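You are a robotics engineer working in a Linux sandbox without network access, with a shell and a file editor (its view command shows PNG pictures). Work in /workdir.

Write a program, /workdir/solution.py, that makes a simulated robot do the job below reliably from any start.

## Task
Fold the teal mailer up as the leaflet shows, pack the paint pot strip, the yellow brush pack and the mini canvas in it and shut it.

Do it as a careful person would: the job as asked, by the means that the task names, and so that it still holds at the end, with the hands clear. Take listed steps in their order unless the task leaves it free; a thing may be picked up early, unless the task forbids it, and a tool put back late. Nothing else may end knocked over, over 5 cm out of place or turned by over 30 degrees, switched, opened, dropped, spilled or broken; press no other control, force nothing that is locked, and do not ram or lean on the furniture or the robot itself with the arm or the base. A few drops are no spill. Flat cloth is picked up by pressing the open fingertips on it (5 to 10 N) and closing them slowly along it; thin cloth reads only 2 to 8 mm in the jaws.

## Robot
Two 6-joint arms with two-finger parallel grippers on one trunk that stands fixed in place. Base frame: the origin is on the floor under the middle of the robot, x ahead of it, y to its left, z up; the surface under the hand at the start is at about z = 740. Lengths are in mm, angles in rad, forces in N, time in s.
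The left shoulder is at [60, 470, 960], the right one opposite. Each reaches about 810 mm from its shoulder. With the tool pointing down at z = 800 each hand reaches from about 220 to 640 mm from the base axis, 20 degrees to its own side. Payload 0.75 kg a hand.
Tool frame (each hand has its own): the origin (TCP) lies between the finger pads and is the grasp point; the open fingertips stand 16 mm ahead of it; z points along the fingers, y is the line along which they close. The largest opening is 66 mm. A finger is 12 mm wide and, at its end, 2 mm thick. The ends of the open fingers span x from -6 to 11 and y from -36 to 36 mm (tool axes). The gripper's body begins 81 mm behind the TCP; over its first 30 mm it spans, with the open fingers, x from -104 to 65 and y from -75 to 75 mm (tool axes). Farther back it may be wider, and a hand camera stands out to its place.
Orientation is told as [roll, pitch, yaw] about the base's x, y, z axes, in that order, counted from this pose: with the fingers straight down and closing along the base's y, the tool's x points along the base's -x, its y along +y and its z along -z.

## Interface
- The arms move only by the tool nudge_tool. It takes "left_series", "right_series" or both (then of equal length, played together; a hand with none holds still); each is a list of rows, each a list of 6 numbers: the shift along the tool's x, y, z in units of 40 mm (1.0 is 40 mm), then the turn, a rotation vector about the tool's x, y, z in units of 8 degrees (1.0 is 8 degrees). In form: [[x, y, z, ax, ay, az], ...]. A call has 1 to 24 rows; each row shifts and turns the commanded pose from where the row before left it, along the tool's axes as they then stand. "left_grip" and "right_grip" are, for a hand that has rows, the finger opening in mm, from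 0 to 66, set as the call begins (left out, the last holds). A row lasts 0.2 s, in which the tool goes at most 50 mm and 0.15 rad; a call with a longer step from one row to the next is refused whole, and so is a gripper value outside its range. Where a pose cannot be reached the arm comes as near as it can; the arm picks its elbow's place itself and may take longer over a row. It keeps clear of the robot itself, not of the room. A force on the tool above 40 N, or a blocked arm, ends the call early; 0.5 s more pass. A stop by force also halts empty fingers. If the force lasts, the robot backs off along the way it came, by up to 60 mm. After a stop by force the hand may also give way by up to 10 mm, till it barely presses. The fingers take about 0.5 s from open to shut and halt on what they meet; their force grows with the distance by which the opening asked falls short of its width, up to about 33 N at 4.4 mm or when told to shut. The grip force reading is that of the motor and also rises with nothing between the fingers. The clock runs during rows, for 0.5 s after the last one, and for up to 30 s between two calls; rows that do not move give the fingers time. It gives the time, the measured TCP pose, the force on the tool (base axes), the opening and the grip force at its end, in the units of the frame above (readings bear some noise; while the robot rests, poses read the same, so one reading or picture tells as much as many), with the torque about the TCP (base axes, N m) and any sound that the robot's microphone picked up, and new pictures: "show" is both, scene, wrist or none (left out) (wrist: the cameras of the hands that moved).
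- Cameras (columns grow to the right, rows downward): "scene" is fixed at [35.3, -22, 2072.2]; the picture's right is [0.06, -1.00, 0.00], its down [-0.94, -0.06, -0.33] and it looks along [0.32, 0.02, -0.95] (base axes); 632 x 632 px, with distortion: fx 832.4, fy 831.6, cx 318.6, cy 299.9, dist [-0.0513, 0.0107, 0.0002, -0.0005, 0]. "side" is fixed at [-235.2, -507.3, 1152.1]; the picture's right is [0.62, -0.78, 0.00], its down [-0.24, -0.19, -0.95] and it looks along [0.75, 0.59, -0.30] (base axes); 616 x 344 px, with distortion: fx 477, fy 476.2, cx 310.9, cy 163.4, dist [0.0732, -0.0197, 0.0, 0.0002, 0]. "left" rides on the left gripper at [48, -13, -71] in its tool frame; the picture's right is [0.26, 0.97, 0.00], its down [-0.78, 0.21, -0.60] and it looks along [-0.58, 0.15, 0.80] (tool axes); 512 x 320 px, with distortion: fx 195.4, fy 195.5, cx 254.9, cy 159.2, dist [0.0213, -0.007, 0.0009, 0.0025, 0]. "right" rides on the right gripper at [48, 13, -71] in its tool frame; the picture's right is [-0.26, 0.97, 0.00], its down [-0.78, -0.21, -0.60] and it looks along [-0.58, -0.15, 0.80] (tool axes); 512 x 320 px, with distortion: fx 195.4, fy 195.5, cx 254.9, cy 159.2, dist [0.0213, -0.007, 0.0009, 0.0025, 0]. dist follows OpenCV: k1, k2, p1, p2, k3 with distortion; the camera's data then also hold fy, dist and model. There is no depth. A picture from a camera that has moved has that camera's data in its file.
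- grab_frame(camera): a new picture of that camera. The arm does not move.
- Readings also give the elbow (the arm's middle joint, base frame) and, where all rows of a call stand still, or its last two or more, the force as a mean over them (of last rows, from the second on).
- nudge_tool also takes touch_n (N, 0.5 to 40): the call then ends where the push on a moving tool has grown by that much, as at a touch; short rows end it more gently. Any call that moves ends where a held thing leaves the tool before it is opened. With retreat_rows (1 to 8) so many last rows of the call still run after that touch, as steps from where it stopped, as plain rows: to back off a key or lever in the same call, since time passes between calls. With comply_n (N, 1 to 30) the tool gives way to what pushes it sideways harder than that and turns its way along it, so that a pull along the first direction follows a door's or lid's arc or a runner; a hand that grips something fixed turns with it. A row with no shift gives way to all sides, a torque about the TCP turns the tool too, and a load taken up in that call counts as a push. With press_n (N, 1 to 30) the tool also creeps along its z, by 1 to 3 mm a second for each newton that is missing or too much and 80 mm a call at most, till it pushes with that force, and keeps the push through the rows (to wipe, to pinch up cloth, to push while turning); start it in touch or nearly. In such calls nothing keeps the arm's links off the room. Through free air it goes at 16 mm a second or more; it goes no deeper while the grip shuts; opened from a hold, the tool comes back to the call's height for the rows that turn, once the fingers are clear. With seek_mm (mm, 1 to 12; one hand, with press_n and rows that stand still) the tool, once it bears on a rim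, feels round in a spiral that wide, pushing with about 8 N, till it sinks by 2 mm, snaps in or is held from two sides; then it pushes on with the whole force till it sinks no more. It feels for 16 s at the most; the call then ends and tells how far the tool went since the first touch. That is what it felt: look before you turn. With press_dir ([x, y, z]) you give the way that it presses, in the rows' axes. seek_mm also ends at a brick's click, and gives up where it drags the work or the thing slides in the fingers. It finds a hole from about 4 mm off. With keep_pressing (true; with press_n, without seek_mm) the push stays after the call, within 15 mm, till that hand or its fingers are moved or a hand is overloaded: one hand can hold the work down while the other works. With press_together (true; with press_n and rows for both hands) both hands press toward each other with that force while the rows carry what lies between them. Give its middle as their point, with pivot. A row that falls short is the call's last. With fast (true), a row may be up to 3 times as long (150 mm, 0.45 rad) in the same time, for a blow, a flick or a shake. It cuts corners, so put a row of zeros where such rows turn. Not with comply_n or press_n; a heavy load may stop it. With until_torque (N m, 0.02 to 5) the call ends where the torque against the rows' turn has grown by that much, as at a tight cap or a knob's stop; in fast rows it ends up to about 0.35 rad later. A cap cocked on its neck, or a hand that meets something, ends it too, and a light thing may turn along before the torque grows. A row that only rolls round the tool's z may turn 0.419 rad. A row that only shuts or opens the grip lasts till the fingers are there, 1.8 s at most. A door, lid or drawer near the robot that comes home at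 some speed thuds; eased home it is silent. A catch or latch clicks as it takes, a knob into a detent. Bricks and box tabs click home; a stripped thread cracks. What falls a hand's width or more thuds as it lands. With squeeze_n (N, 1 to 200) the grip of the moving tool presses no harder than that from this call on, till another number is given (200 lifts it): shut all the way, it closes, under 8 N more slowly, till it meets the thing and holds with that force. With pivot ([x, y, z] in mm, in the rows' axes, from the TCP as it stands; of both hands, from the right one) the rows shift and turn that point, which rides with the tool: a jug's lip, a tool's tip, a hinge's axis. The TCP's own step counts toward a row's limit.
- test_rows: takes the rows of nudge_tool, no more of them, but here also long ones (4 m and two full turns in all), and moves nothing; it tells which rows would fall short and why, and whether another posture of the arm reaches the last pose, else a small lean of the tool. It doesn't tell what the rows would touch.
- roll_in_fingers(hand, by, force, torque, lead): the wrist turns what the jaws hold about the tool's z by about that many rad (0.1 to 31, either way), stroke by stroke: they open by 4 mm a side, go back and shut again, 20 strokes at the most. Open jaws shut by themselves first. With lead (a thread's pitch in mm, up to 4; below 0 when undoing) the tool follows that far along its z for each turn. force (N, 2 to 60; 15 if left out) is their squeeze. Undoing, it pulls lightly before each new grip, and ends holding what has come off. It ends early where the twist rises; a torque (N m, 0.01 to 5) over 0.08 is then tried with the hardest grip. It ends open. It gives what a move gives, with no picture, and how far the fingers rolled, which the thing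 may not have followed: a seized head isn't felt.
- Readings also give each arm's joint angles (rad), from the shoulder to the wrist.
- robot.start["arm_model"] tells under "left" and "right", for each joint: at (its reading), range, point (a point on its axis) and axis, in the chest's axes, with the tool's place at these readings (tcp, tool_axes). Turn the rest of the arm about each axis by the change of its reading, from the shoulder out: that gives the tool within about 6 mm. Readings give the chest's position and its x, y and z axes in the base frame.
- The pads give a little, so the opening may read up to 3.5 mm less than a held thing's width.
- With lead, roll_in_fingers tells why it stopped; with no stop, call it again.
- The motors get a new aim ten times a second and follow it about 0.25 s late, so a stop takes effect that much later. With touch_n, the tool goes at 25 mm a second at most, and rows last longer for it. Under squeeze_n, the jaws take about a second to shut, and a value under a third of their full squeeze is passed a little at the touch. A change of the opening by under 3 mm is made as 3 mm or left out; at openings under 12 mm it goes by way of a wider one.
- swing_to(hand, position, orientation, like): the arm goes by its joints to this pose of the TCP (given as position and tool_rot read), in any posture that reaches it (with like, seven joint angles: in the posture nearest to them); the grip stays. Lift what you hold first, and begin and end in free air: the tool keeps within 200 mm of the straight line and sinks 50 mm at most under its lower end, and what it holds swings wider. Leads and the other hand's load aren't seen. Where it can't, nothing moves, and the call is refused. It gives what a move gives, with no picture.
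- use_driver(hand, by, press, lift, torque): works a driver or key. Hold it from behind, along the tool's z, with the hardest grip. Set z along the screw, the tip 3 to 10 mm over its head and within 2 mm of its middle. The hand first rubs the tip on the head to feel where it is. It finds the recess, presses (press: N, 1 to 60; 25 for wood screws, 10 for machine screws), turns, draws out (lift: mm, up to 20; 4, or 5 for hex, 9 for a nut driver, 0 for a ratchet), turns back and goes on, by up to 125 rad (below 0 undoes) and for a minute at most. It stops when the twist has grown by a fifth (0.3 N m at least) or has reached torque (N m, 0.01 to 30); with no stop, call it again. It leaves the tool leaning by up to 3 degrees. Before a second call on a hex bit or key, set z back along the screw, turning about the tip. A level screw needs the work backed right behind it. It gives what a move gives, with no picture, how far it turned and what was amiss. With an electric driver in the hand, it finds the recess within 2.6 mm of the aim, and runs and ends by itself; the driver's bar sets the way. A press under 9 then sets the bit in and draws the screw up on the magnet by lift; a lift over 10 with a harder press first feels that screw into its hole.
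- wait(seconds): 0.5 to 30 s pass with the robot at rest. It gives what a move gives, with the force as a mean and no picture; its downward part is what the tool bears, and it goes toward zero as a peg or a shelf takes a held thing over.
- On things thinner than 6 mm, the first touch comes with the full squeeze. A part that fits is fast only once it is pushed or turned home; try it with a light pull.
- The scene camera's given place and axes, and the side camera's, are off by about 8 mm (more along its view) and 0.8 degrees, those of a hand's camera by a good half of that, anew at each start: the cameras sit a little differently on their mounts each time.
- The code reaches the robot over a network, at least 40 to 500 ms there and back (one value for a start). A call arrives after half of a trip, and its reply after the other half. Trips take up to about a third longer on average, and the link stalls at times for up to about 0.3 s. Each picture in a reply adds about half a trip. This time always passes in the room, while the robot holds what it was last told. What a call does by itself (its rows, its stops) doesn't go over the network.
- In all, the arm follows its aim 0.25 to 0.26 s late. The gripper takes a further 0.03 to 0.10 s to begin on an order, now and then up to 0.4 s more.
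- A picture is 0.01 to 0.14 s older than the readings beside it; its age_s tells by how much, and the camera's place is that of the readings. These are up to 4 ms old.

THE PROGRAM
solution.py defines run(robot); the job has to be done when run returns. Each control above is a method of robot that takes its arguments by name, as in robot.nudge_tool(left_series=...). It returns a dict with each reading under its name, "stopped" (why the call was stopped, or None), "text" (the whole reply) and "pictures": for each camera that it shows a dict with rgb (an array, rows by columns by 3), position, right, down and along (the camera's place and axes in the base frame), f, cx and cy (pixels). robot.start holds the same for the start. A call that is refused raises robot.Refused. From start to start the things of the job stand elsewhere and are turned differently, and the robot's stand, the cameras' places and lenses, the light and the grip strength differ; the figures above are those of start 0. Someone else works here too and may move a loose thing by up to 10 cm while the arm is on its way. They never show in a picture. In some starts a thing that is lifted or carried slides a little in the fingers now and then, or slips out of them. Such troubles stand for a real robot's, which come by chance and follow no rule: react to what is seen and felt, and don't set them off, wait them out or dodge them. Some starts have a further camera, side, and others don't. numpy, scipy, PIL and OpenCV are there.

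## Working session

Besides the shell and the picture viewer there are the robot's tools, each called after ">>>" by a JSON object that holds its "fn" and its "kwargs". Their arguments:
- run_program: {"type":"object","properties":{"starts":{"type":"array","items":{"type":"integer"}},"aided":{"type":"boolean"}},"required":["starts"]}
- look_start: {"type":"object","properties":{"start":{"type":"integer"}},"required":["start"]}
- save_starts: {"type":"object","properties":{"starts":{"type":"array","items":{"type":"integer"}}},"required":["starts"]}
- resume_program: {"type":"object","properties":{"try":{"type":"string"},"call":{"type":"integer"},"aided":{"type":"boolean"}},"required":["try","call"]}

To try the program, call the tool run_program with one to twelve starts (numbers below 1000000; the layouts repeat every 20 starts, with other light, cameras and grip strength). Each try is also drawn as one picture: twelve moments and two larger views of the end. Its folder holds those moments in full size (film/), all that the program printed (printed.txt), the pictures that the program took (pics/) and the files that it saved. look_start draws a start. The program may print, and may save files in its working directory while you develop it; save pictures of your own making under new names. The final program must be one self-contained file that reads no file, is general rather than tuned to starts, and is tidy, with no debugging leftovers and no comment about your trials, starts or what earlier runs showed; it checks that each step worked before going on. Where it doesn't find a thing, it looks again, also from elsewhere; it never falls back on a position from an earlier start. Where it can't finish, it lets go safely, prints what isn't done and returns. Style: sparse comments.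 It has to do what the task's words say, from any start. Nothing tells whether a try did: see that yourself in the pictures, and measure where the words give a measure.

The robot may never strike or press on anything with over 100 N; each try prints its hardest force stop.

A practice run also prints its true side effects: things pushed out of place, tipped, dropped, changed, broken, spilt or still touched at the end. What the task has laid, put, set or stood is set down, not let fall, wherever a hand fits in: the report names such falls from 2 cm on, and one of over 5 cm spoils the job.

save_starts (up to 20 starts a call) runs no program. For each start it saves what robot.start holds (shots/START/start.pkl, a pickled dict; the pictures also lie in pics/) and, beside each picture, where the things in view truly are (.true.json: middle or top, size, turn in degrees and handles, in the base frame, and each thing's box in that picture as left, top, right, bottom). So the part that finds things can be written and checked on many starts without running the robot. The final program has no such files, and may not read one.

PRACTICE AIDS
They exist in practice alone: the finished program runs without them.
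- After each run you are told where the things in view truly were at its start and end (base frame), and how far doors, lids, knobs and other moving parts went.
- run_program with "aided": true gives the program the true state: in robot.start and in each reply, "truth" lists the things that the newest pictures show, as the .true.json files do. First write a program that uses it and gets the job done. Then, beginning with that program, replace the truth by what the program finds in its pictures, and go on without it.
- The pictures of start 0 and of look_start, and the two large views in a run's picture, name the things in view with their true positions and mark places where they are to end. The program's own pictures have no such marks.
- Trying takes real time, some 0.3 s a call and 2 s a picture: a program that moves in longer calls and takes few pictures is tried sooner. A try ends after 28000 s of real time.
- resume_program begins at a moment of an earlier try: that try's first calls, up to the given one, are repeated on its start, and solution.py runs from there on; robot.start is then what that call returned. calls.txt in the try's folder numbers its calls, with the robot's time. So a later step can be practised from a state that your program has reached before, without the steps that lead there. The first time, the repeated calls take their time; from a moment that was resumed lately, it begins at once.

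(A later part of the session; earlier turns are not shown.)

View /workdir/tmp/v.png

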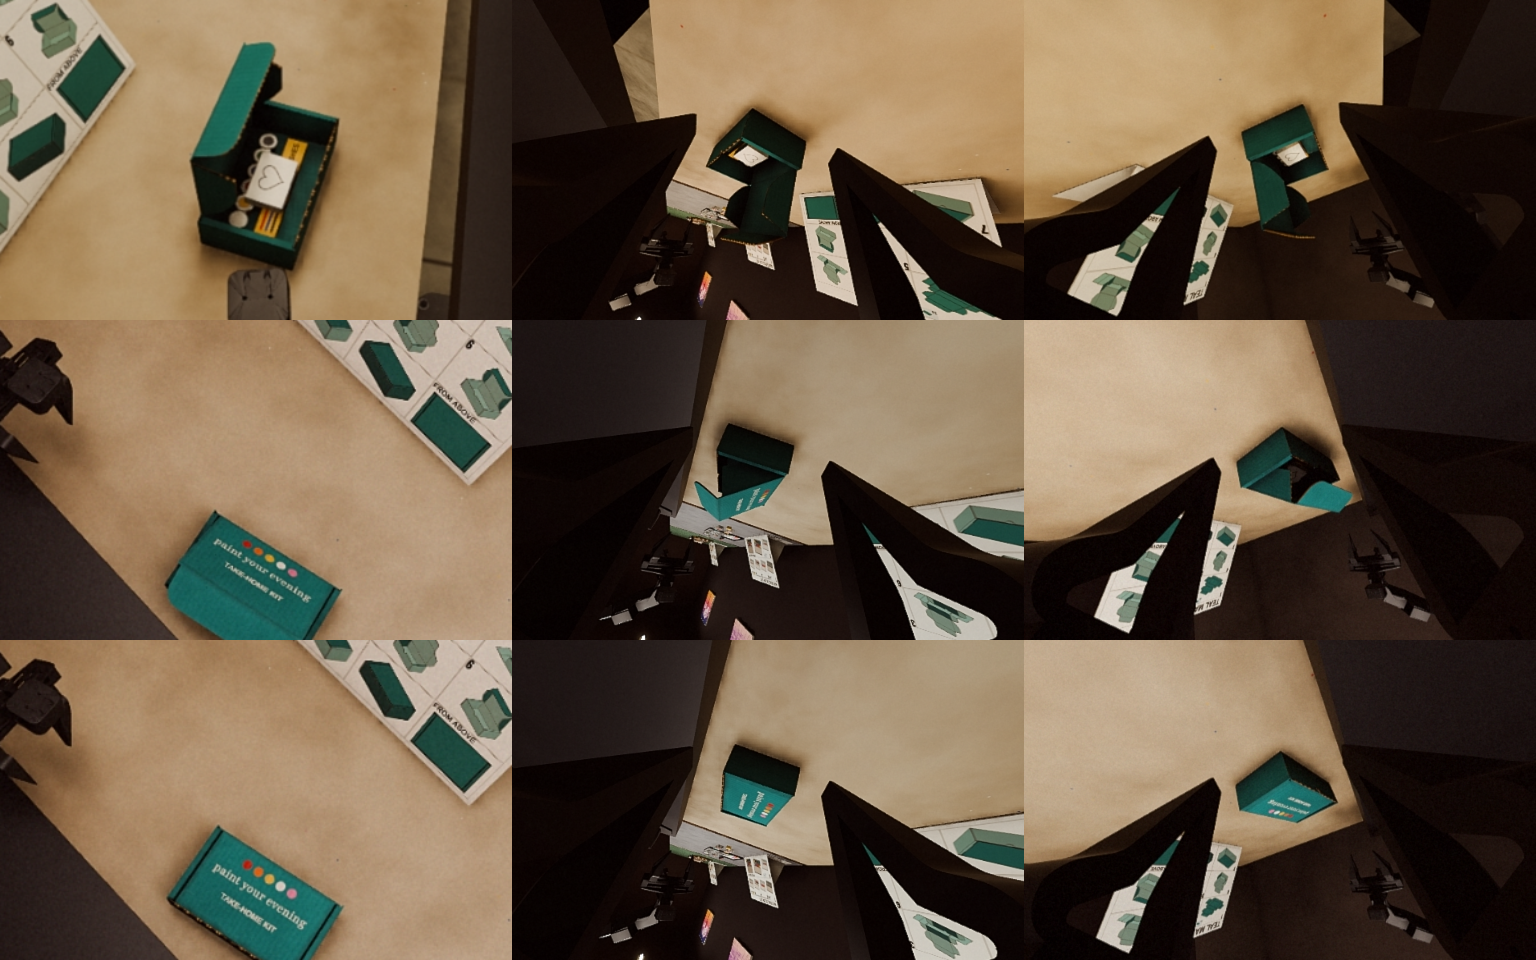

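```bash
cd /workdir; cat src/h_job.py; cat dev/mk; ls runs | tail -15
```

```text
class Job(Closer):
    def __init__(self, robot):
        super().__init__(robot)
        self.done = []

    def steps(self):
        """Each step: what it achieves, how it is done, and how to tell that it has worked."""
        a = self.angles
        for name in SIZES:
            yield ('making room at the ' + name, partial(self.put_aside, name),
                   lambda name=name: name not in self.lost and not in_the_way(name, self.items[name]))
        yield 'placing the blank', partial(self.slide, BLANK_PLACE), lambda: not self.astray(BLANK_PLACE, 18, 5)
        yield 'raising the wing', self.at_place(BLANK_PLACE, self.raise_wing), lambda: a['left lid wing'] > 28
        yield 'the back wall', self.at_place(BLANK_PLACE, self.fold_back_wall), lambda: a['back wall'] > 79
        yield 'placing the blank again', partial(self.slide, BOX_PLACE), lambda: not self.astray(BOX_PLACE, 14, 4)
        yield 'creasing the front wall', self.at_place(BOX_PLACE, self.crease_front_wall), lambda: a['front wall'] > 15
        yield 'the front wall', self.at_place(BOX_PLACE, self.fold_front_wall), lambda: a['front wall'] > 79
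        for arm in (self.right, self.left):
            yield ('the %s ears' % arm.name, partial(self.fold_ears, arm),
                   lambda arm=arm: min(a[arm.name + ' front ear'], a[arm.name + ' back ear']) >= EAR_IN)
        for arm in self.arms:
            yield 'the %s side wall' % arm.name, partial(self.fold_side_wall, arm), partial(self.wall_locked, arm)
        for name in SIZES:
            yield ('packing the ' + name, partial(self.pack, name),
                   lambda name=name: name not in self.lost and self.well_packed(name, self.items[name]))
        yield 'the tuck flap', self.crease_tuck_flap, lambda: a['tuck flap'] > 48
        for arm in self.arms:
            yield ('the %s wing of the lid' % arm.name, partial(self.crease_wing, arm),
                   lambda arm=arm: a[arm.name + ' lid wing'] > 80)
        yield 'lowering the lid', self.lower_lid, lambda: a['lid'] > 42
        yield 'shutting the lid', self.shut_lid, lambda: a['lid'] > 85.5

    def at_place(self, place, action):
        """The action, unless the blank has first to be slid back to its place."""
        return lambda: self.slide(place) if self.astray(place, 32, 12) else action()

    def wall_locked(self, arm):
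        if self.angles[arm.name + ' outer wall'] < 80:
            return False
        held = {**wall_angles(arm.name, WALL_STATES[-1]), arm.name + ' front ear': 90, arm.name + ' back ear': 90}
        if arm is self.right:
            held.update({'front wall': 90, 'back wall': 90})
        self.angles.update(held)
        self.loose -= set(held)
        return True

    def attempt(self, what, action):
        try:
            action()
        except (Failed, self.robot.Refused) as trouble:
            print('Trouble with %s: %s' % (what, trouble))
            self.let_go()
        self.survey()

    def achieve(self, what, action, worked):
        tries = 0
        while not worked():
            if tries == 8:
                raise Failed('%s did not work' % what)
            self.attempt(what, action)
            tries += 1
        self.done.append(what)
        self.moving.clear()

    def work(self):
        self.calibrate()
        self.items = {name: self.locate(name) for name in SIZES}
        for step in self.steps():
            self.achieve(*step)


def run(robot):
    job = Job(robot)
    try:
        job.work()
    except (Failed, robot.Refused) as trouble:
        job.let_go()
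        print('Gave up: %s. Not done: %s.' % (trouble, ', '.join(s[0] for s in job.steps() if s[0] not in job.done)))
#!/bin/bash
# dev/mk [experiment.py|-] [run:call,run:call|-] ['extra code']
cd /workdir; cat src/[a-h]_*.py src/dbg.py > solution.py
[ -n "$1" ] && [ "$1" != - ] && cat dev/$1.py >> solution.py
if [ -n "$2" ] && [ "$2" != - ]; then for s in ${2//,/ }; do cat runs/${s%:*}/state_${s#*:}.txt >> solution.py; echo "STATES.append(STATE)" >> solution.py; done; fi
[ -n "$3" ] && echo "$3" >> solution.py
python3 -c "import ast;ast.parse(open('/workdir/solution.py').read())"
091_start59
092_start58
093_start49
093_start53
093_start58
094_start220
094_start221
094_start222
094_start223
094_start224
094_start225
094_start226
094_start227
094_start228
094_start229
```

```bash
cd /workdir; cat src/c_job.py; cat src/g_lid.py
```

```text
WALL_STATES = [(0, 0, 0), (12, 8, 8), (25, 20, 12), (40, 40, 30), (52, 58, 51), (65, 65, 65), (78, 75, 85),
               (50, 22, 3), (28, 60, 3), (50, 60, 8), (90, 81, 98)]
RANGES = {'back wall': (0, 110), 'front wall': (0, 110), 'lid': (0, 90), 'tuck flap': (0, 90),
          **{side + ' lid wing': (0, 100) for side in SIDES.values()},
          **{side + end + ' ear': (-50, 90) for side in SIDES.values() for end in (' front', ' back')}}


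def tool(lean_u=0, lean_v=0, spin=0):
    """Tool axes: the hand leans toward +u and +v by these angles, and is spun about its fingers."""
    return expm(np.radians(vec(-lean_v, lean_u, 0))) @ rz(spin) @ DOWN


def hand(arm, lean_u=0, lean_out=0, spin=0):
    """The same, mirrored for the right hand."""
    return tool(lean_u, lean_out * arm.side, spin * arm.side)


def wall_angles(side, state):
    return {side + ' ' + part: angle for part, angle in zip(('outer wall', 'wall top', 'inner wall'), state)}


class Eyes(Rig):
    """Knows where the mailer is (place: x, y, yaw) and how far each of its creases is folded (angles)."""

    def __init__(self, robot):
        super().__init__(robot)
        self.scene_fix = np.zeros(6)
        self.place = None
        self.angles = dict.fromkeys(HINGES, 0.0)
        self.loose, self.moving = set(), set()

    def view_of(self, name, picture):
        if name == 'scene':
            view = View(picture, picture['position'], camera_axes(picture))
            view.nudge(self.scene_fix)
        else:
            arm = self.left if name == 'left' else self.right
            view = View(picture, *arm.camera_pose(arm.joints_of(picture)))
        for arm in self.arms:
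            if arm.name != name:
                view.hide(arm.balls())
        return view

    def look(self, name):
        return self.view_of(name, self.call('grab_frame', camera=name)['pictures'][name])

    def at(self, p, R, force=(0, 0, 0)):
        """A pose that is given in the mailer's frame."""
        M = rz(self.place[2])
        return Pose(on_table(self.place, vec(*p)), M @ R, M @ vec(*force))

    def local(self, p):
        return rz(-self.place[2]) @ (p - vec(*self.place[:2], TABLE))

    def tips(self, arm):
        return self.local(arm.pose().p)

    def parked(self, arm):
        return Pose((130, 190 * arm.side, 1000), hand(arm, spin=-70))

    def ready(self, arm):
        return Pose((self.place[0] - 70, self.place[1] + 300 * arm.side, TABLE + 170), hand(arm, 0, 30, -75))

    def calibrate(self):
        """Finds both arms' errors, the scene camera's and the blank's place from views of the blank."""
        stations = [(330, 170, 940, 0, 10, -20), (400, 130, 860, -20, 0, 20), (330, 150, 830, 10, 45, -70),
                    (430, 170, 850, 0, 20, -125), (340, 120, 820, 0, 0, -60), (340, 130, 820, -20, 0, 15),
                    (400, 140, 840, 15, 50, -20), (330, 130, 850, 20, 15, -100)]
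        for arm in self.arms:
            self.swing(arm, self.parked(arm))
        for _ in range(3):
            before = self.sight_from_scene()
            self.place = before[1][3]
            sights = []
            for x, y, z, *turns in stations:
                poses = {arm: Pose((x, y * arm.side, z), hand(arm, *turns)) for arm in self.arms}
                pictures = self.move(poses, step=35, free=True, hold=2, show='wrist')['pictures']
                for arm in self.arms:
                    sight = sight_blank(self.view_of(arm.name, pictures[arm.name]), self.place)
                    if sight is not None:
                        sights.append((arm, arm.joints_of(pictures[arm.name]), sight))
                self.solve_calibration(before, sights)
            self.move({arm: [arm.goal.shifted((0, 40 * arm.side, 100)), self.parked(arm)] for arm in self.arms},
                      step=35, free=True)
            after = self.sight_from_scene()
            still = norm(after[1][3] - self.place) < 9
            if still and min(sum(sight[0] is arm for sight in sights) for arm in self.arms) > 4:
                return
        raise Failed('the hand cameras could not be matched to the blank')

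    def sight_from_scene(self):
        for _ in range(3):
            picture = self.call('grab_frame', camera='scene')['pictures']['scene']
            sight = sight_blank(self.view_of('scene', picture), vec(320, 0, 0), half=500, spread=66)
            if sight is not None:
                return (picture['position'], camera_axes(picture)), sight
        raise Failed('no flat mailer in sight')

    def solve_calibration(self, scene, sights):
        sigma = np.r_[CAL_SIGMA, CAL_SIGMA, [10.0] * 3, np.radians([0.8] * 3), 100, 100, 20]
        mean = np.r_[np.zeros(36), self.place]
        (c, R), scene_sight = scene

        def errors(z):
            x = mean + z * sigma
            cal = {self.left: x[:15], self.right: x[15:30]}
            out = [sight_error(sight, *arm.camera_pose(q, cal[arm]), x[36:]) for arm, q, sight in sights]
            out = [e / (1 + e @ e / 40) ** 0.25 for e in out]
            return np.concatenate([z, sight_error(scene_sight, c + x[30:33], expm(x[33:36]) @ R, x[36:])] + out)

        now = np.r_[self.left.cal, self.right.cal, self.scene_fix, self.place]
        x = mean + least_squares(errors, (now - mean) / sigma, method='lm', xtol=1e-4, ftol=1e-4).x * sigma
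        self.left.cal, self.right.cal, self.scene_fix, self.place = x[:15], x[15:30], x[30:36], x[36:]
        for arm in self.arms:
            arm.goal = arm.pose(arm.aim)

    def expect(self, angles):
        self.angles.update(angles)
        self.loose.update(angles)
        self.moving.update(angles)

    def survey(self):
        """With both hands out of the way: the mailer's place and angles, from all three cameras."""
        for lift in (0, 50, 100):
            self.move({arm: arm.route(self.ready(arm).shifted(UP * lift)) for arm in self.arms}, step=35, free=True)
            self.move({arm: arm.goal for arm in self.arms}, grip=dict.fromkeys(self.arms, 66))
            views = [self.look(name) for name in ('scene', 'left', 'right')]
            found = search_mailer(views[0], self.place, self.angles, 200, 45)
            starts = [found] if norm(found - self.place) < 12 else [found, self.place]
            fits = [self.fit_from(views, place) for place in starts]
            place, angles, agreeing = max(fits, key=lambda fit: overlap(views, *fit[:2]))
            if agreeing > 120:
                self.place = place
                self.angles.update({name: angles[name] for name in self.loose})
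                return
        raise Failed('the mailer is not to be seen')

    def fit_from(self, views, place):
        choices = [[{name: angle} for angle in range(low, high + 1, 10)]
                   for name, (low, high) in RANGES.items() if name in self.moving]
        choices += [[wall_angles(side, state) for state in WALL_STATES]
                    for side in SIDES.values() if side + ' outer wall' in self.moving]
        place = fit_mailer(views, place, self.angles, self.loose, (14, 8))[0]
        return fit_mailer(views, place, search_angles(views, place, self.angles, choices), self.loose)

    def glance(self):
        """Follows a small shift of the mailer while the hands stay at work."""
        place, _, agreeing = fit_mailer([self.look('scene')], self.place, self.angles, self.loose)
        if agreeing > 80:
            self.place = place


def on_lid(name, u, v, lid=0, flap=0):
    return on_panel(name, {'back wall': 90, 'lid': lid, name: lid if name == 'lid' else flap}, u, v)


class Closer(Packer):
    """Creases the lid's flaps and shuts it."""

    def crease_tuck_flap(self):
        arm = self.left

        def path(t):
            p, M = on_lid('tuck flap', 262, 58, np.interp(t, [0, 40], [0, -4]), t)
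            return p, M @ ry(90) @ hand(arm, 0, 66, 90), -4 * UP * np.clip(t / 30, 0, 1)

        self.move({arm: arm.route(self.at((-20, 220, 260), hand(arm, 0, 50, 60)))}, grip={arm: 44}, free=True)
        self.clasp(self.right, v=28, z=30, lean=8)
        begin = min(self.angles['tuck flap'], 50)
        start = self.at(*path(begin)).pushing()
        self.reach({arm: arm.route(start.backed(85))}, tolerance=3)
        self.reach({arm: start}, step=12)
        self.pinch(arm, 'the tuck flap')
        self.expect({'tuck flap': 64})
        self.sweep(arm, path, [begin, 55, 85, 115], most=0)
        self.pause(4)
        self.ease(arm, path, [115, 69])
        self.move({arm: arm.goal}, grip={arm: 30}, hold=2)
        self.move({arm: [arm.goal.backed(80), arm.goal.backed(130)]}, step=15, free=True)
        self.unclasp(self.right)

    def crease_wing(self, arm):
        name = arm.name + ' lid wing'

        def path(t):
            R = hand(arm, np.interp(t, [20, 100], [8, -15]), np.interp(t, [40, 100], [50, 58]), -90)
            give = np.interp(t, [-20, 0, 20, 65, 100, 140], [0, 3, 11, 10, 3, -4])
            p, M = on_lid(name, 176, arm.side * np.interp(t, [20, 65], [132, 128]), give, max(t, 0))
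            return p + touching(-M[:, 2], R) - vec(min(t, 0), 0, 0), R, np.zeros(3)

        self.clasp(self.other(arm), v=28, z=30, lean=8)
        start = self.at(*path(-20))
        self.reach({arm: arm.route(start.backed(50).shifted(30 * UP)) + [start]}, grip={arm: 0}, tolerance=3)
        self.expect({name: 93})
        self.sweep(arm, path, [-20, 10, 30, 50, 70, 100, 130, 150, 164], 3, most=6, step=6)
        self.pause(4)
        self.ease(arm, path, [164, 72], step=10)
        self.move({arm: arm.goal.backed(70)}, free=True)
        self.unclasp(self.other(arm))

    def lower_lid(self):
        """A fingertip on the lid's top edge leads it down, so that its crease takes a set."""
        arm = self.left

        def path(t):
            p, M = on_lid('lid', 240.2, -10, t)
            return (p + vec(np.interp(t, [0, 60], [-1, 5]), 0, 3), hand(arm, 0, np.interp(t, [0, 70], [45, 30]), 0),
                    -M[:, 0] * np.interp(t, [0, 15, 30, 50, 80], [13, 13, 6, 3, 0]))

        self.move({arm: arm.route(self.at((-70, 180, 240), hand(arm, 0, 20, -60)))}, grip={arm: 0}, free=True)
        begin = self.angles['lid'] - 1
        p, R, force = path(begin)
        self.reach({arm: arm.route(self.at(p + vec(-10, 50, 45), R)) + [self.at(p + 16 * UP, R)]}, tolerance=2)
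        self.move({arm: [self.at(p + 2 * UP, R, -3 * UP), self.at(p, R, force)]}, step=4)
        self.expect({'lid': 52})
        self.sweep(arm, path, [begin] + [t for t in (12, 26, 45, 65, 84) if t > begin + 4], 3, most=6, step=4)
        self.pause(5)
        self.ease(arm, path, [84, 42], step=8)
        self.move({arm: arm.goal.shifted(30 * UP)}, free=True)

    def tuck_in(self, v):
        """The left jaws take the lid's edge in their crook: one finger bends the flap in, the other leads the lid down.
        The right hand backs the tray."""
        left, right = self.arms
        R = hand(left, -38, 0, -90)
        half = 18 * jaw(R, UP)

        def crook(lid, inward):
            p, M = on_lid('lid', 240.2 - inward, v, lid)
            return p - M[:, 2] * CARD / 2 - half + 2 * M[:, 0] * (half @ M[:, 0])

        for lean in (45, 55, 62):
            behind = partial(self.at, R=hand(right, 10, lean, -90))
            if right.reaches(behind((84, v + 14, 42))):
                break
        clear = behind((84, v + 14, 42))
        self.move({left: left.route(self.at((-90, 150, 190), hand(left, -30, 5, -90)))}, grip={left: 36}, free=True)
        self.reach({right: right.route(clear.backed(140)) + [clear]}, grip={right: 0}, tolerance=4)
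        self.move({right: behind((72, v + 14, 42))}, step=4)
        p = crook(43, -24)
        self.reach({left: left.route(self.at(p + vec(-15, 0, 25), R)) + [self.at(p, R)]}, tolerance=3)
        extra, shift = np.zeros(3), np.zeros(3)
        for lid, inward, push, down in ((55, -3, 3, 1), (57, 9, 5, 1), (58, 15, 5.5, 1), (62, 16, 5.5, 2),
                                        (68, 15, 4.5, 3), (75, 10, 2.5, 4)):
            p, force = crook(lid, inward), vec(push, 0, -down) + extra
            self.move({left: self.at(p + shift, R, force),
                       right: behind((72, v + 14, 42), force=(-0.45 * force[0], 0, 0))}, step=5)
            shift[0] = self.tips(right)[0] - 72
            extra = np.clip(extra + (p + shift - self.tips(left)) * (0.16, 0.1, 0.2), -3, 3)
        self.move({right: [clear, clear.backed(140)]}, step=15)

    def shut_lid(self):
        arm, v = self.left, -25

        def on_top(lid, lean, opening, force):
            p, M = on_lid('lid', 208, v, lid)
            R = hand(arm, lean, np.interp(lean, [-25, 7], [4, 16]), -90)
            return self.at(p - M[:, 2] * CARD / 2 - opening / 2 * jaw(R, vec(1, 0, 0)), R, -force * UP)

        if self.angles['lid'] < 63:
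            self.tuck_in(v)
            self.move({arm: on_top(76, -25, 36, 3)}, step=4, hold=0)
        else:
            self.reach({arm: arm.route(on_top(58, -10, 48, 0).shifted(30 * UP))}, grip={arm: 48})
        self.expect({'lid': 89, 'tuck flap': 89})
        self.move({arm: [on_top(78, -10, 48, 3), on_top(81, 7, 48, 3), on_top(90, 7, 48, 6)]}, grip={arm: 48}, step=4)
        self.move({arm: on_top(90, 7, 48, 14)}, hold=18)
        self.move({arm: [on_top(88, 7, 48, 0), arm.goal.pushing().shifted(70 * UP)]}, step=8)
```

```bash
cd /workdir; cat src/b_1mailer.py; cat src/dbg.py
```

```text
HINGES = [name for name, panel in PANELS.items() if panel.parent]
PANEL_EDGES = {name: [np.c_[a, np.zeros(len(a))] for a in along_polygon(panel.outline, 5)]
               for name, panel in PANELS.items()}


def faces(view, place, angles):
    """For each panel the turn and shift that take its outline to the face that the camera sees."""
    M, out = rz(place[2]), {}
    for name, (R, t) in folded(angles).items():
        R, t = M @ R, vec(place[0], place[1], TABLE) + M @ t
        out[name] = R, t + R[:, 2] * CARD * ((view.c - t) @ R[:, 2] > 0)
    return out


def raised_panels(place, angles):
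    """Points all over those panels that stand up from the table, in a tree for quick distances."""
    filled = lambda rim: np.linspace(rim, rim.mean(0), 10).reshape(-1, 3)
    points = np.concatenate([filled(PANEL_EDGES[name][0]) @ R.T + t for name, (R, t) in folded(angles).items()])
    return KDTree(on_table(place, points[points[:, 2] > 15]))


def silhouette(view, place, angles):
    mask = np.zeros(view.card.shape, np.uint8)
    for name, (R, t) in faces(view, place, angles).items():
        corners = PANELS[name].corners @ R[:, :2].T + t
        if view.depth(corners).min() > 20:
            cv2.fillPoly(mask, [np.int32(np.clip(view.project(corners), -9000, 9000) * 16)], 1, shift=4)
    return mask


def overlap(views, place, angles):
    """Teal area within the model's silhouette, less the area of backdrop within it, in square mm."""
    return sum(view.card[silhouette(view, place, angles) > 0].sum() * view.mm_per_pixel(place) ** 2 for view in views)


def search_mailer(view, place, angles, reach, spread):
    """Coarse place of the part-folded mailer, by matching its silhouette."""
    res, pad, z = 5.0, 68, TABLE + 20
    n = int(reach / res)
    card = np.nan_to_num(view.from_above(view.card, place, (n + pad) * res, res, z))
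    best = 0, place
    for yaw in place[2] + np.arange(-spread, spread + 1, 3):
        shape = view.from_above(np.float32(silhouette(view, vec(*place[:2], yaw), angles)), place, pad * res, res, z)
        match = cv2.matchTemplate(card, np.nan_to_num(shape), cv2.TM_CCORR)
        i, j = np.unravel_index(match.argmax(), match.shape)
        if match[i, j] > best[0]:
            best = match[i, j], vec(place[0] + (i - n) * res, place[1] + (j - n) * res, yaw)
    return best[1]


def silhouette_edges(view, place, angles, radius):
    """For each panel: those of its points that lie on the silhouette, where they are seen, and the normals there."""
    mask = np.float32(cv2.morphologyEx(silhouette(view, place, angles), cv2.MORPH_CLOSE, np.ones((5, 5))))
    found = {}
    for name, (R, t) in faces(view, place, angles).items():
        points, ways = PANEL_EDGES[name]
        at, normal = edge_normals(view, points @ R.T + t, ways @ R.T)
        behind, ahead = sample(mask, np.stack([at - 2.5 * normal, at + 2.5 * normal]))
        normal *= np.sign(np.nan_to_num(behind - ahead))[:, None]
        good, target = card_edges(view, at, normal, max(3, round(radius / view.mm_per_pixel(place))))
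        good &= (np.abs(behind - ahead) > 0.9) & (view.depth(points @ R.T + t) > 20)
        if good.any():
            found[name] = points[good], target[good], normal[good]
    return found


def search_angles(views, place, angles, choices):
    """Tries each group's other angles, and takes them where the silhouette then fits clearly better."""
    def score(trial):
        return overlap(views, place, trial) - 4 * sum(abs(trial[name] - angles[name]) for name in HINGES)

    best, top = angles, score(angles)
    for group in choices + choices[:2]:
        for choice in group:
            trial = {**best, **choice}
            gain = score(trial) - top
            if gain > 200:
                best, top = trial, top + gain
    return best


def fit_mailer(views, place, angles, loose, radii=(14, 9, 6, 4)):
    """Place and hinge angles that fit the silhouette's edges, and the number of edge points that agree."""
    mean = np.r_[place, [angles[name] for name in HINGES]]
    sigma = np.r_[20, 20, 10, [5 if name in loose else 0.7 for name in HINGES]]
    z, agreeing = np.zeros(len(mean)), 0

    def state(z):
        x = mean + z * sigma
        return x[:3], dict(zip(HINGES, x[3:]))

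    def errors(z):
        out = [z]
        for view, found in zip(views, edges):
            frames = faces(view, *state(z))
            if found:
                points = np.concatenate([e[0] @ frames[name][0].T + frames[name][1] for name, e in found.items()])
                target, normal = (np.concatenate([e[k] for e in found.values()]) for k in (1, 2))
                e = np.sum((view.project(points) - target) * normal, 1) * view.mm_per_pixel(place) / 1.5
                out.append(e / (1 + e * e / (radius / 4) ** 2) ** 0.35)
        return np.concatenate(out)

    for radius in radii:
        edges = [silhouette_edges(view, *state(z), radius) for view in views]
        fit = least_squares(errors, z, method='lm', xtol=1e-2, ftol=1e-3, max_nfev=200)
        z, agreeing = fit.x, np.sum(np.abs(fit.fun[len(z):]) < 1)
    return state(z) + (agreeing,)


import pickle, time, base64, zlib, traceback
np.set_printoptions(precision=1, suppress=True, linewidth=220)
REF = {'teal mailer': (0, 0), 'back wall': (91.1, 0), 'front wall': (-90.9, 0), 'lid': (180.4, 0), 'tuck flap': (266, 0)}
for _n, _s in (('left', 1), ('right', -1)):
    REF.update({_n + ' back ear': (89.7, _s * 127.3), _n + ' front ear': (-89.7, _s * 127.3), _n + ' inner wall': (0, _s * 198.35), _n + ' outer wall': (0, _s * 133), _n + ' wall top': (0, _s * 165.8), _n + ' lid wing': (181.7, _s * 113.8)})
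ab = lambda n: ''.join(w[0] for w in n.split()) if ' ' in n else n
SHOW = False
VERBOSE = False
STOP_AFTER = None
MAX_TRIES = 3


class Halt(Exception): pass
SC = [0]; _ff = find_fallen
def find_fallen(*a):
    r = _ff(*a); SC[0] = r[0]; return r


class Dbg(Job):
    def __init__(s, robot):
        s.n = 0; s.T = {}; s.fresh = set(); s.log = []; s.lines = []; s.fix = None; s.verbose = True; s.tries = {}
        super().__init__(robot)
        s.note(robot.start)

    def note(s, r):
        for t in r.get('truth', []): s.T[t['name'].replace('teal mailer ', '')] = t
        s.fresh = {t['name'].replace('teal mailer ', '') for t in r.get('truth', [])}

    def call(s, name, **args):
        h = s.heard
        where = [f.name for f in traceback.extract_stack()[:-1] if f.name not in ('call', 'move', 'reach', 'wrapped', '<lambda>', '<listcomp>', 'look')][-2:]
        if SHOW and name == 'nudge_tool' and 'show' not in args and (SHOW is True or set(where) & set(SHOW)): args['show'] = 'wrist'
        try: r = super().call(name, **args)
        except s.robot.Refused as e: s.say('REFUSED', name, e); raise
        s.n += 1; s.note(r); s.reply = r
        if r['stopped']: s.say('STOP', where, r['stopped'][:90])
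        if s.heard != h: s.say('SOUND', where[-1], s.heard[len(h):])
        pics = {k: {**p, 'rgb': cv2.imencode('.jpg', p['rgb'], [1, 97, cv2.IMWRITE_JPEG_SAMPLING_FACTOR, cv2.IMWRITE_JPEG_SAMPLING_FACTOR_444])[1]} for k, p in (r.get('pictures') or {}).items()}
        s.log.append(dict(n=s.n, name=name, where=where, text=r['text'], t=r.get('t'), **{a.name: dict(q=a.q, aim=a.aim, cmd=a.command, way=a.way, felt=a.felt, w=a.width, goal=(a.goal.p, a.goal.R, a.goal.force), cal=a.cal, mount=a.mount) for a in s.arms}, truth=r.get('truth'), pictures=pics or None, scene_fix=s.scene_fix, place=s.place, angles=dict(s.angles), loose=set(s.loose), fix=s.fix))
        if name == 'nudge_tool' and s.place is not None and s.fix is not None:
            s.rep('/'.join(where), *[a for a in s.arms if a.name + '_series' in args], quiet=True)
        return r

    def say(s, *a, quiet=False):
        line = '%d ' % s.n + ' '.join(str(x) for x in a); s.lines.append(('  ' if quiet else '') + line)
        if VERBOSE and not quiet or a[0] in ('FINISHED', 'HALT'): print(line)

    def true_place(s):
        if s.fix is None:
            names = [n for n in s.fresh if n in REF]
            a = np.array([complex(*REF[n]) for n in names]); b = np.array([complex(*s.T[n]['centre'][:2]) for n in names])
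            r = np.sum((b - b.mean()) * np.conj(a - a.mean())); r /= abs(r); o = b.mean() - r * a.mean()
            p = vec(o.real, o.imag, np.degrees(np.angle(r)))
            dy = s.place[2] - p[2]; s.fix = vec(*(s.place[:2] - rz(dy)[:2, :2] @ p[:2]), dy)
        m = s.T['teal mailer']
        return s.fixed(vec(*m['centre'][:2], (m['yaw'] + 270) % 360 - 180))

    def fixed(s, p): return vec(*(rz(s.fix[2])[:2, :2] @ p[:2] + s.fix[:2]), p[2] + s.fix[2])

    def truth(s):
        if not s.T or not s.fresh: return ''
        m = s.T['teal mailer']; d = s.true_place() - s.place
        return 'box %s t%s z%d ' % (np.round(np.r_[rz(-s.place[2])[:2, :2] @ d[:2], d[2]]).astype(int), m['tilt'], m['centre'][2] - 741) + ' '.join('%s=%.0f' % (ab(n), s.T[n]['now']) for n in sorted(s.fresh) if abs(s.T[n].get('now', 0)) > 1.5 and (n in s.loose or abs(s.T[n]['now'] - s.angles[n]) > 4))

    def rep(s, tag, *arms, quiet=False):
        M = rz(s.place[2]); o = tag + ' '; I = lambda v: str(np.round(v).astype(int))
        for a in arms:
            p = a.pose().p
            o += '%s %s e%s F%s w%.1f | ' % (a.name[0].upper(), I(s.local(p)), I(M.T @ (p - a.goal.p)), I(M.T @ a.felt), a.width)
        s.say(o + s.truth(), quiet=quiet)

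    def snap(s, *cams):
        for c in cams: s.call('grab_frame', camera=c)
        s.say('snap', s.truth())

    def calibrate(s):
        super().calibrate()
        if s.T: s.true_place()
        s.say('cal', s.place, s.fix)

    def item(s, name):
        t = s.T[name]; return s.fixed(vec(*t['centre'][:2], t['yaw']))

    def item_error(s, name, p):
        if name not in s.T: return ''
        t = s.item(name); return 'err %s %d z%d tilt %d sc %.2f%s' % (np.round(rz(-t[2])[:2, :2] @ (p[:3] - t)[:2]), (p[2] - t[2] + 90) % 180 - 90, lying(name, p)[0][2] - s.T[name]['centre'][2], s.T[name]['tilt'], SC[0], '' if name in s.fresh else ' (stale)')

    def locate(s, name):
        n = s.n; p = super().locate(name); s.say('locate', ab(name), np.round(p), s.item_error(name, p), s.n - n, quiet=s.n - n < 2); return p

    def spot(s, arm, name, *a, **k):
        p = super().spot(arm, name, *a, **k); s.say('spot', ab(name), np.round(p), s.item_error(name, p), quiet=True); return p

    def seat_in_fingers(s, arm, name, along):
        x = super().seat_in_fingers(arm, name, along); o = ''
        if name in s.T:
            now = arm.pose(); o = 'true %s tilt %s' % (np.round((now.R @ tool(along).T).T @ (vec(*s.item(name)[:2], s.T[name]['centre'][2]) - now.p)), s.T[name]['tilt'])
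        m = cv2.matchTemplate(x, getattr(s, 'seat0', x)[:, 20:-20], cv2.TM_CCOEFF_NORMED); s.seat0 = x
        s.say('seat', ab(name), m.argmax() - 20, round(float(m.max()), 2), o, quiet=True); return x

    def attempt(s, what, action):
        s.tries[what] = s.tries.get(what, 0) + 1
        if s.tries[what] > MAX_TRIES: raise Halt('tries')
        s.say('>', what, quiet=True)
        def wrapped():
            try: action()
            except Exception as e: s.say('TROUBLE', str(e)[:80], [(f.name, f.lineno) for f in traceback.extract_tb(e.__traceback__)][1:-1], quiet=isinstance(e, Failed)); raise
        before = {n: s.T[n].get('now', 0) for n in s.T}
        super().attempt(what, wrapped)
        o = ''
        if s.T:
            d = s.true_place() - s.place
            o = 'err%s ' % np.round(d).astype(int) + ' '.join('%s=%.0f/%.0f' % (ab(n), s.T[n]['now'], s.angles[n]) for n in HINGES if n in s.T and (abs(s.T[n]['now'] - before.get(n, 0)) > 6 or abs(s.T[n]['now'] - s.angles[n]) > 12))
            for n in SIZES:
                if n in what and 'pack' in what[:5]: p = s.item(n); o += ' item %s yaw %d z%d tilt %s' % (np.round(s.local(vec(*p[:2], 0))[:2]), (p[2] - s.place[2]) % 180 - 90, s.T[n]['centre'][2] - 740, s.T[n]['tilt'])
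        s.say(what.replace('the ', '').replace('making room at', 'aside')[:18], np.round(s.place).astype(int), o)
        s.checkpoint(str(s.n))
        if STOP_AFTER and STOP_AFTER in what: raise Halt('stop')

    def work(s):
        if s.place is None: return super().work()
        for step in s.steps():
            if step[0] not in s.done: s.achieve(*step)

    def save(s):
        pickle.dump(s.log, open('log.pkl', 'wb')); open('lines.txt', 'w').write('\n'.join(s.lines) + '\n')

    def checkpoint(s, tag):
        skip = ('carried', 'robot', 'log', 'lines', 'left', 'right', 'arms', 'reply')
        plain = lambda a: {k: ((v.p, v.R, v.force) if isinstance(v, Pose) else v) for k, v in a.__dict__.items()}
        d = dict(job={k: v for k, v in s.__dict__.items() if k not in skip}, left=plain(s.left), right=plain(s.right))
        open('state_%s.txt' % tag, 'w').write('STATE = %r\n' % base64.b64encode(zlib.compress(pickle.dumps(d))).decode())

    @classmethod
    def restore(cls, robot, state):
        d = pickle.loads(zlib.decompress(base64.b64decode(state)))
        s = cls.__new__(cls); s.angles = dict.fromkeys(HINGES, 0.); s.loose = set(); s.moving = set(); s.carried = None; s.upset = set(); s.lost = set(); s.items = {}; s.packed = set(); s.done = []
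        s.__dict__.update(d['job']); s.robot = robot; s.log = []; s.lines = []; s.tries = {}
        for h in ('left', 'right'):
            a = Arm.__new__(Arm); a.lost = False; a.__dict__.update(d[h]); a.goal = Pose(*a.goal); setattr(s, h, a)
        s.arms = s.left, s.right; s.items = {k: p if len(p) == 5 else np.r_[p, 0, TABLE] for k, p in s.items.items()}
        return s


STATES = []
def experiment(j): j.work()
def run(robot):
    j = min((Dbg.restore(robot, s) for s in STATES), key=lambda j: sum(norm(a.joints - robot.start[a.name + '_joint angles']) for a in j.arms)) if STATES else Dbg(robot)
    try:
        experiment(j)
        j.say('FINISHED')
    except (Halt, Failed) as e:
        j.say('HALT', e)
    except Exception:
        j.say(traceback.format_exc()[-600:])
    j.save()
```

```bash
cd /workdir; dev/mk - - "STOP_AFTER = 'lowering the lid'"; cat dev/sum | head -20
```

```text
#!/bin/bash
# dev/sum run...: summary lines
cd /workdir; for r in "$@"; do echo "== $r"; grep -E "^[0-9]|TROUBLE" runs/$r/lines.txt | grep -v "SOUND.*click" | sed 's/  */ /g; s/\[ /[/g' | cut -c1-150; done
```

>>> {"fn": "run_program", "kwargs": {"starts": [220,224], "aided": true}}

```text
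start 220: the program ran to its end; ended at 1304 s after 640 calls; force stops 0; side effects: none; picture: runs/095_start220/film.png
truly, at the start (base frame, mm): teal mailer middle [363.0, 41.0, 741.0], turned -96.0 degrees; paint pot strip middle [504.0, 285.0, 749.0], turned -47.0 degrees; teal mailer inside top [367.0, 40.0, 743.0], turned -96.0 degrees; yellow brush pack middle [616.0, -268.0, 748.0], turned -93.0 degrees; mini canvas middle [518.0, -208.0, 748.0], turned -7.0 degrees; teal mailer right wall top middle [345.0, -124.0, 741.0], turned to 0.0 degrees (shut 90.0, open 0.0); teal mailer right inner wall middle [341.0, -156.0, 741.0], turned to 0.0 degrees (shut 90.0, open 0.0); teal mailer right outer wall middle [348.0, -92.0, 741.0], turned to 0.0 degrees (shut 90.0, open 0.0); teal mailer right front ear middle [260.0, -76.0, 741.0], turned to -0.0 degrees (shut 90.0, open 0.0); teal mailer right back ear middle [438.0, -96.0, 741.0], turned to 0.0 degrees (shut 90.0, open 0.0); teal mailer left front ear middle [288.0, 177.0, 741.0], turned to -0.0 degrees (shut 90.0, open 0.0); teal mailer left outer wall middle [378.0, 173.0, 741.0], turned to 0.0 degrees (shut 90.0, open 0.0); teal mailer front wall middle [273.0, 51.0, 741.0], turned to 0.0 degrees (shut 90.0, open 0.0); teal mailer left wall top middle [382.0, 205.0, 741.0], turned to 0.0 degrees (shut 90.0, open 0.0); teal mailer left inner wall middle [386.0, 237.0, 741.0], turned to 0.0 degrees (shut 90.0, open 0.0); teal mailer back wall middle [454.0, 30.0, 741.0], turned to -0.0 degrees (shut 90.0, open 0.0)
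truly, at the end (base frame, mm): teal mailer middle [404.0, 4.0, 741.0], turned -97.0 degrees; paint pot strip middle [433.0, -1.0, 752.0], turned -97.0 degrees; teal mailer inside top [408.0, 3.0, 743.0], turned -97.0 degrees; yellow brush pack middle [392.0, 9.0, 751.0], turned -97.0 degrees; mini canvas middle [410.0, 7.0, 769.0], turned -97.0 degrees; teal mailer right lid wing middle [436.0, -90.0, 862.0], turned to 96.4 degrees (shut 90.0, open 0.0); teal mailer right wall top middle [392.0, -96.0, 801.0], turned to 80.7 degrees (shut 90.0, open 0.0); teal mailer left wall top middle [415.0, 103.0, 801.0], turned to 80.6 degrees (shut 90.0, open 0.0); teal mailer left front ear middle [381.0, 107.0, 770.0], turned to 89.5 degrees (shut 90.0, open 0.0); teal mailer left lid wing middle [457.0, 90.0, 862.0], turned to 90.9 degrees (shut 90.0, open 0.0); teal mailer right outer wall middle [392.0, -99.0, 771.0], turned to 89.6 degrees (shut 90.0, open 0.0); teal mailer right front ear middle [358.0, -92.0, 770.0], turned to 89.5 degrees (shut 90.0, open 0.0); teal mailer left outer wall middle [416.0, 106.0, 771.0], turned to 89.6 degrees (shut 90.0, open 0.0); teal mailer right inner wall middle [392.0, -92.0, 773.0], turned to 98.5 degrees (shut 90.0, open 0.0); teal mailer left inner wall middle [415.0, 99.0, 773.0], turned to 98.6 degrees (shut 90.0, open 0.0); teal mailer right back ear middle [426.0, -100.0, 770.0], turned to 89.5 degrees (shut 90.0, open 0.0)
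truly, parts that move: teal mailer right wall top turns from 90 (shut) to 0 (open) degrees: 0 at the start, -0.1 to 99.6 on the way, 80.7 at the end; teal mailer right inner wall turns from 90 (shut) to 0 (open) degrees: 0 at the start, 0 to 111 on the way, 98.5 at the end; teal mailer right outer wall turns from 90 (shut) to 0 (open) degrees: 0 at the start, 0 to 90.4 on the way, 89.6 at the end; teal mailer right front ear turns from 90 (shut) to 0 (open) degrees: -0 at the start, -77 to 156 on the way, 89.5 at the end; teal mailer right back ear turns from 90 (shut) to 0 (open) degrees: 0 at the start, -78.1 to 151.2 on the way, 89.5 at the end; teal mailer left front ear turns from 90 (shut) to 0 (open) degrees: -0 at the start, -77 to 152 on the way, 89.5 at the end; teal mailer left outer wall turns from 90 (shut) to 0 (open) degrees: 0 at the start, 0 to 90.4 on the way, 89.6 at the end; teal mailer front wall turns from 90 (shut) to 0 (open) degrees: 0 at the start, 0 to 162.1 on the way, 89.9 at the end
640 HALT tries

start 224: the program ran to its end; ended at 1102 s after 577 calls; force stops 0; side effects: none; picture: runs/095_start224/film.png
truly, at the start (base frame, mm): teal mailer middle [328.0, 43.0, 741.0], turned -63.0 degrees; paint pot strip middle [355.0, 326.0, 749.0], turned -169.0 degrees; teal mailer inside top [332.0, 45.0, 743.0], turned -63.0 degrees; yellow brush pack middle [410.0, -327.0, 748.0], turned 97.0 degrees; mini canvas middle [550.0, -226.0, 748.0], turned 8.0 degrees; teal mailer left back ear middle [351.0, 197.0, 741.0], turned to 0.0 degrees (shut 90.0, open 0.0); teal mailer left outer wall middle [268.0, 162.0, 741.0], turned to 0.0 degrees (shut 90.0, open 0.0); teal mailer left wall top middle [253.0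, 191.0, 741.0], turned to 0.0 degrees (shut 90.0, open 0.0); teal mailer back wall middle [409.0, 84.0, 741.0], turned to -0.0 degrees (shut 90.0, open 0.0); teal mailer left inner wall middle [238.0, 220.0, 741.0], turned to 0.0 degrees (shut 90.0, open 0.0); teal mailer right front ear middle [306.0, -111.0, 741.0], turned to -0.0 degrees (shut 90.0, open 0.0); teal mailer left front ear middle [191.0, 116.0, 741.0], turned to -0.0 degrees (shut 90.0, open 0.0); teal mailer left lid wing middle [439.0, 227.0, 741.0], turned to 0.0 degrees (shut 90.0, open 0.0); teal mailer right wall top middle [403.0, -105.0, 741.0], turned to 0.0 degrees (shut 90.0, open 0.0); teal mailer right outer wall middle [388.0, -75.0, 741.0], turned to 0.0 degrees (shut 90.0, open 0.0); teal mailer right inner wall middle [418.0, -134.0, 741.0], turned to 0.0 degrees (shut 90.0, open 0.0)
truly, at the end (base frame, mm): teal mailer middle [413.0, 7.0, 741.0], turned -93.0 degrees; paint pot strip middle [441.0, 5.0, 752.0], turned -93.0 degrees; teal mailer inside top [417.0, 6.0, 743.0], turned -93.0 degrees; yellow brush pack middle [400.0, 3.0, 751.0], turned 87.0 degrees; mini canvas middle [416.0, 2.0, 769.0], turned -93.0 degrees; teal mailer left lid wing middle [416.0, 98.0, 821.0], turned to 91.5 degrees (shut 90.0, open 0.0); teal mailer right lid wing middle [406.0, -84.0, 821.0], turned to 92.5 degrees (shut 90.0, open 0.0); teal mailer left wall top middle [418.0, 107.0, 801.0], turned to 80.3 degrees (shut 90.0, open 0.0); teal mailer right wall top middle [407.0, -93.0, 801.0], turned to 80.4 degrees (shut 90.0, open 0.0); teal mailer left front ear middle [384.0, 108.0, 770.0], turned to 89.6 degrees (shut 90.0, open 0.0); teal mailer right front ear middle [373.0, -92.0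, 770.0], turned to 89.5 degrees (shut 90.0, open 0.0); teal mailer left outer wall middle [418.0, 110.0, 771.0], turned to 89.6 degrees (shut 90.0, open 0.0); teal mailer right outer wall middle [407.0, -97.0, 771.0], turned to 89.6 degrees (shut 90.0, open 0.0); teal mailer left inner wall middle [418.0, 103.0, 773.0], turned to 98.9 degrees (shut 90.0, open 0.0); teal mailer right inner wall middle [407.0, -90.0, 773.0], turned to 98.8 degrees (shut 90.0, open 0.0); teal mailer right back ear middle [441.0, -95.0, 769.0], turned to 89.6 degrees (shut 90.0, open 0.0)
truly, parts that move: teal mailer left back ear turns from 90 (shut) to 0 (open) degrees: 0 at the start, -77.7 to 146.7 on the way, 89.6 at the end; teal mailer left outer wall turns from 90 (shut) to 0 (open) degrees: 0 at the start, 0 to 90.4 on the way, 89.6 at the end; teal mailer left wall top turns from 90 (shut) to 0 (open) degrees: 0 at the start, -0.2 to 99.5 on the way, 80.3 at the end; teal mailer back wall turns from 90 (shut) to 0 (open) degrees: -0 at the start, -0.1 to 162 on the way, 91.3 at the end; teal mailer left inner wall turns from 90 (shut) to 0 (open) degrees: 0 at the start, 0 to 115.8 on the way, 98.9 at the end; teal mailer right front ear turns from 90 (shut) to 0 (open) degrees: -0 at the start, -70 to 150.2 on the way, 89.5 at the end; teal mailer left front ear turns from 90 (shut) to 0 (open) degrees: -0 at the start, -70 to 154.5 on the way, 89.6 at the end; teal mailer left lid wing turns from 90 (shut) to 0 (open) degrees: 0 at the start, -28.7 to 158.2 on the way, 91.5 at the end
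577 HALT stop
```

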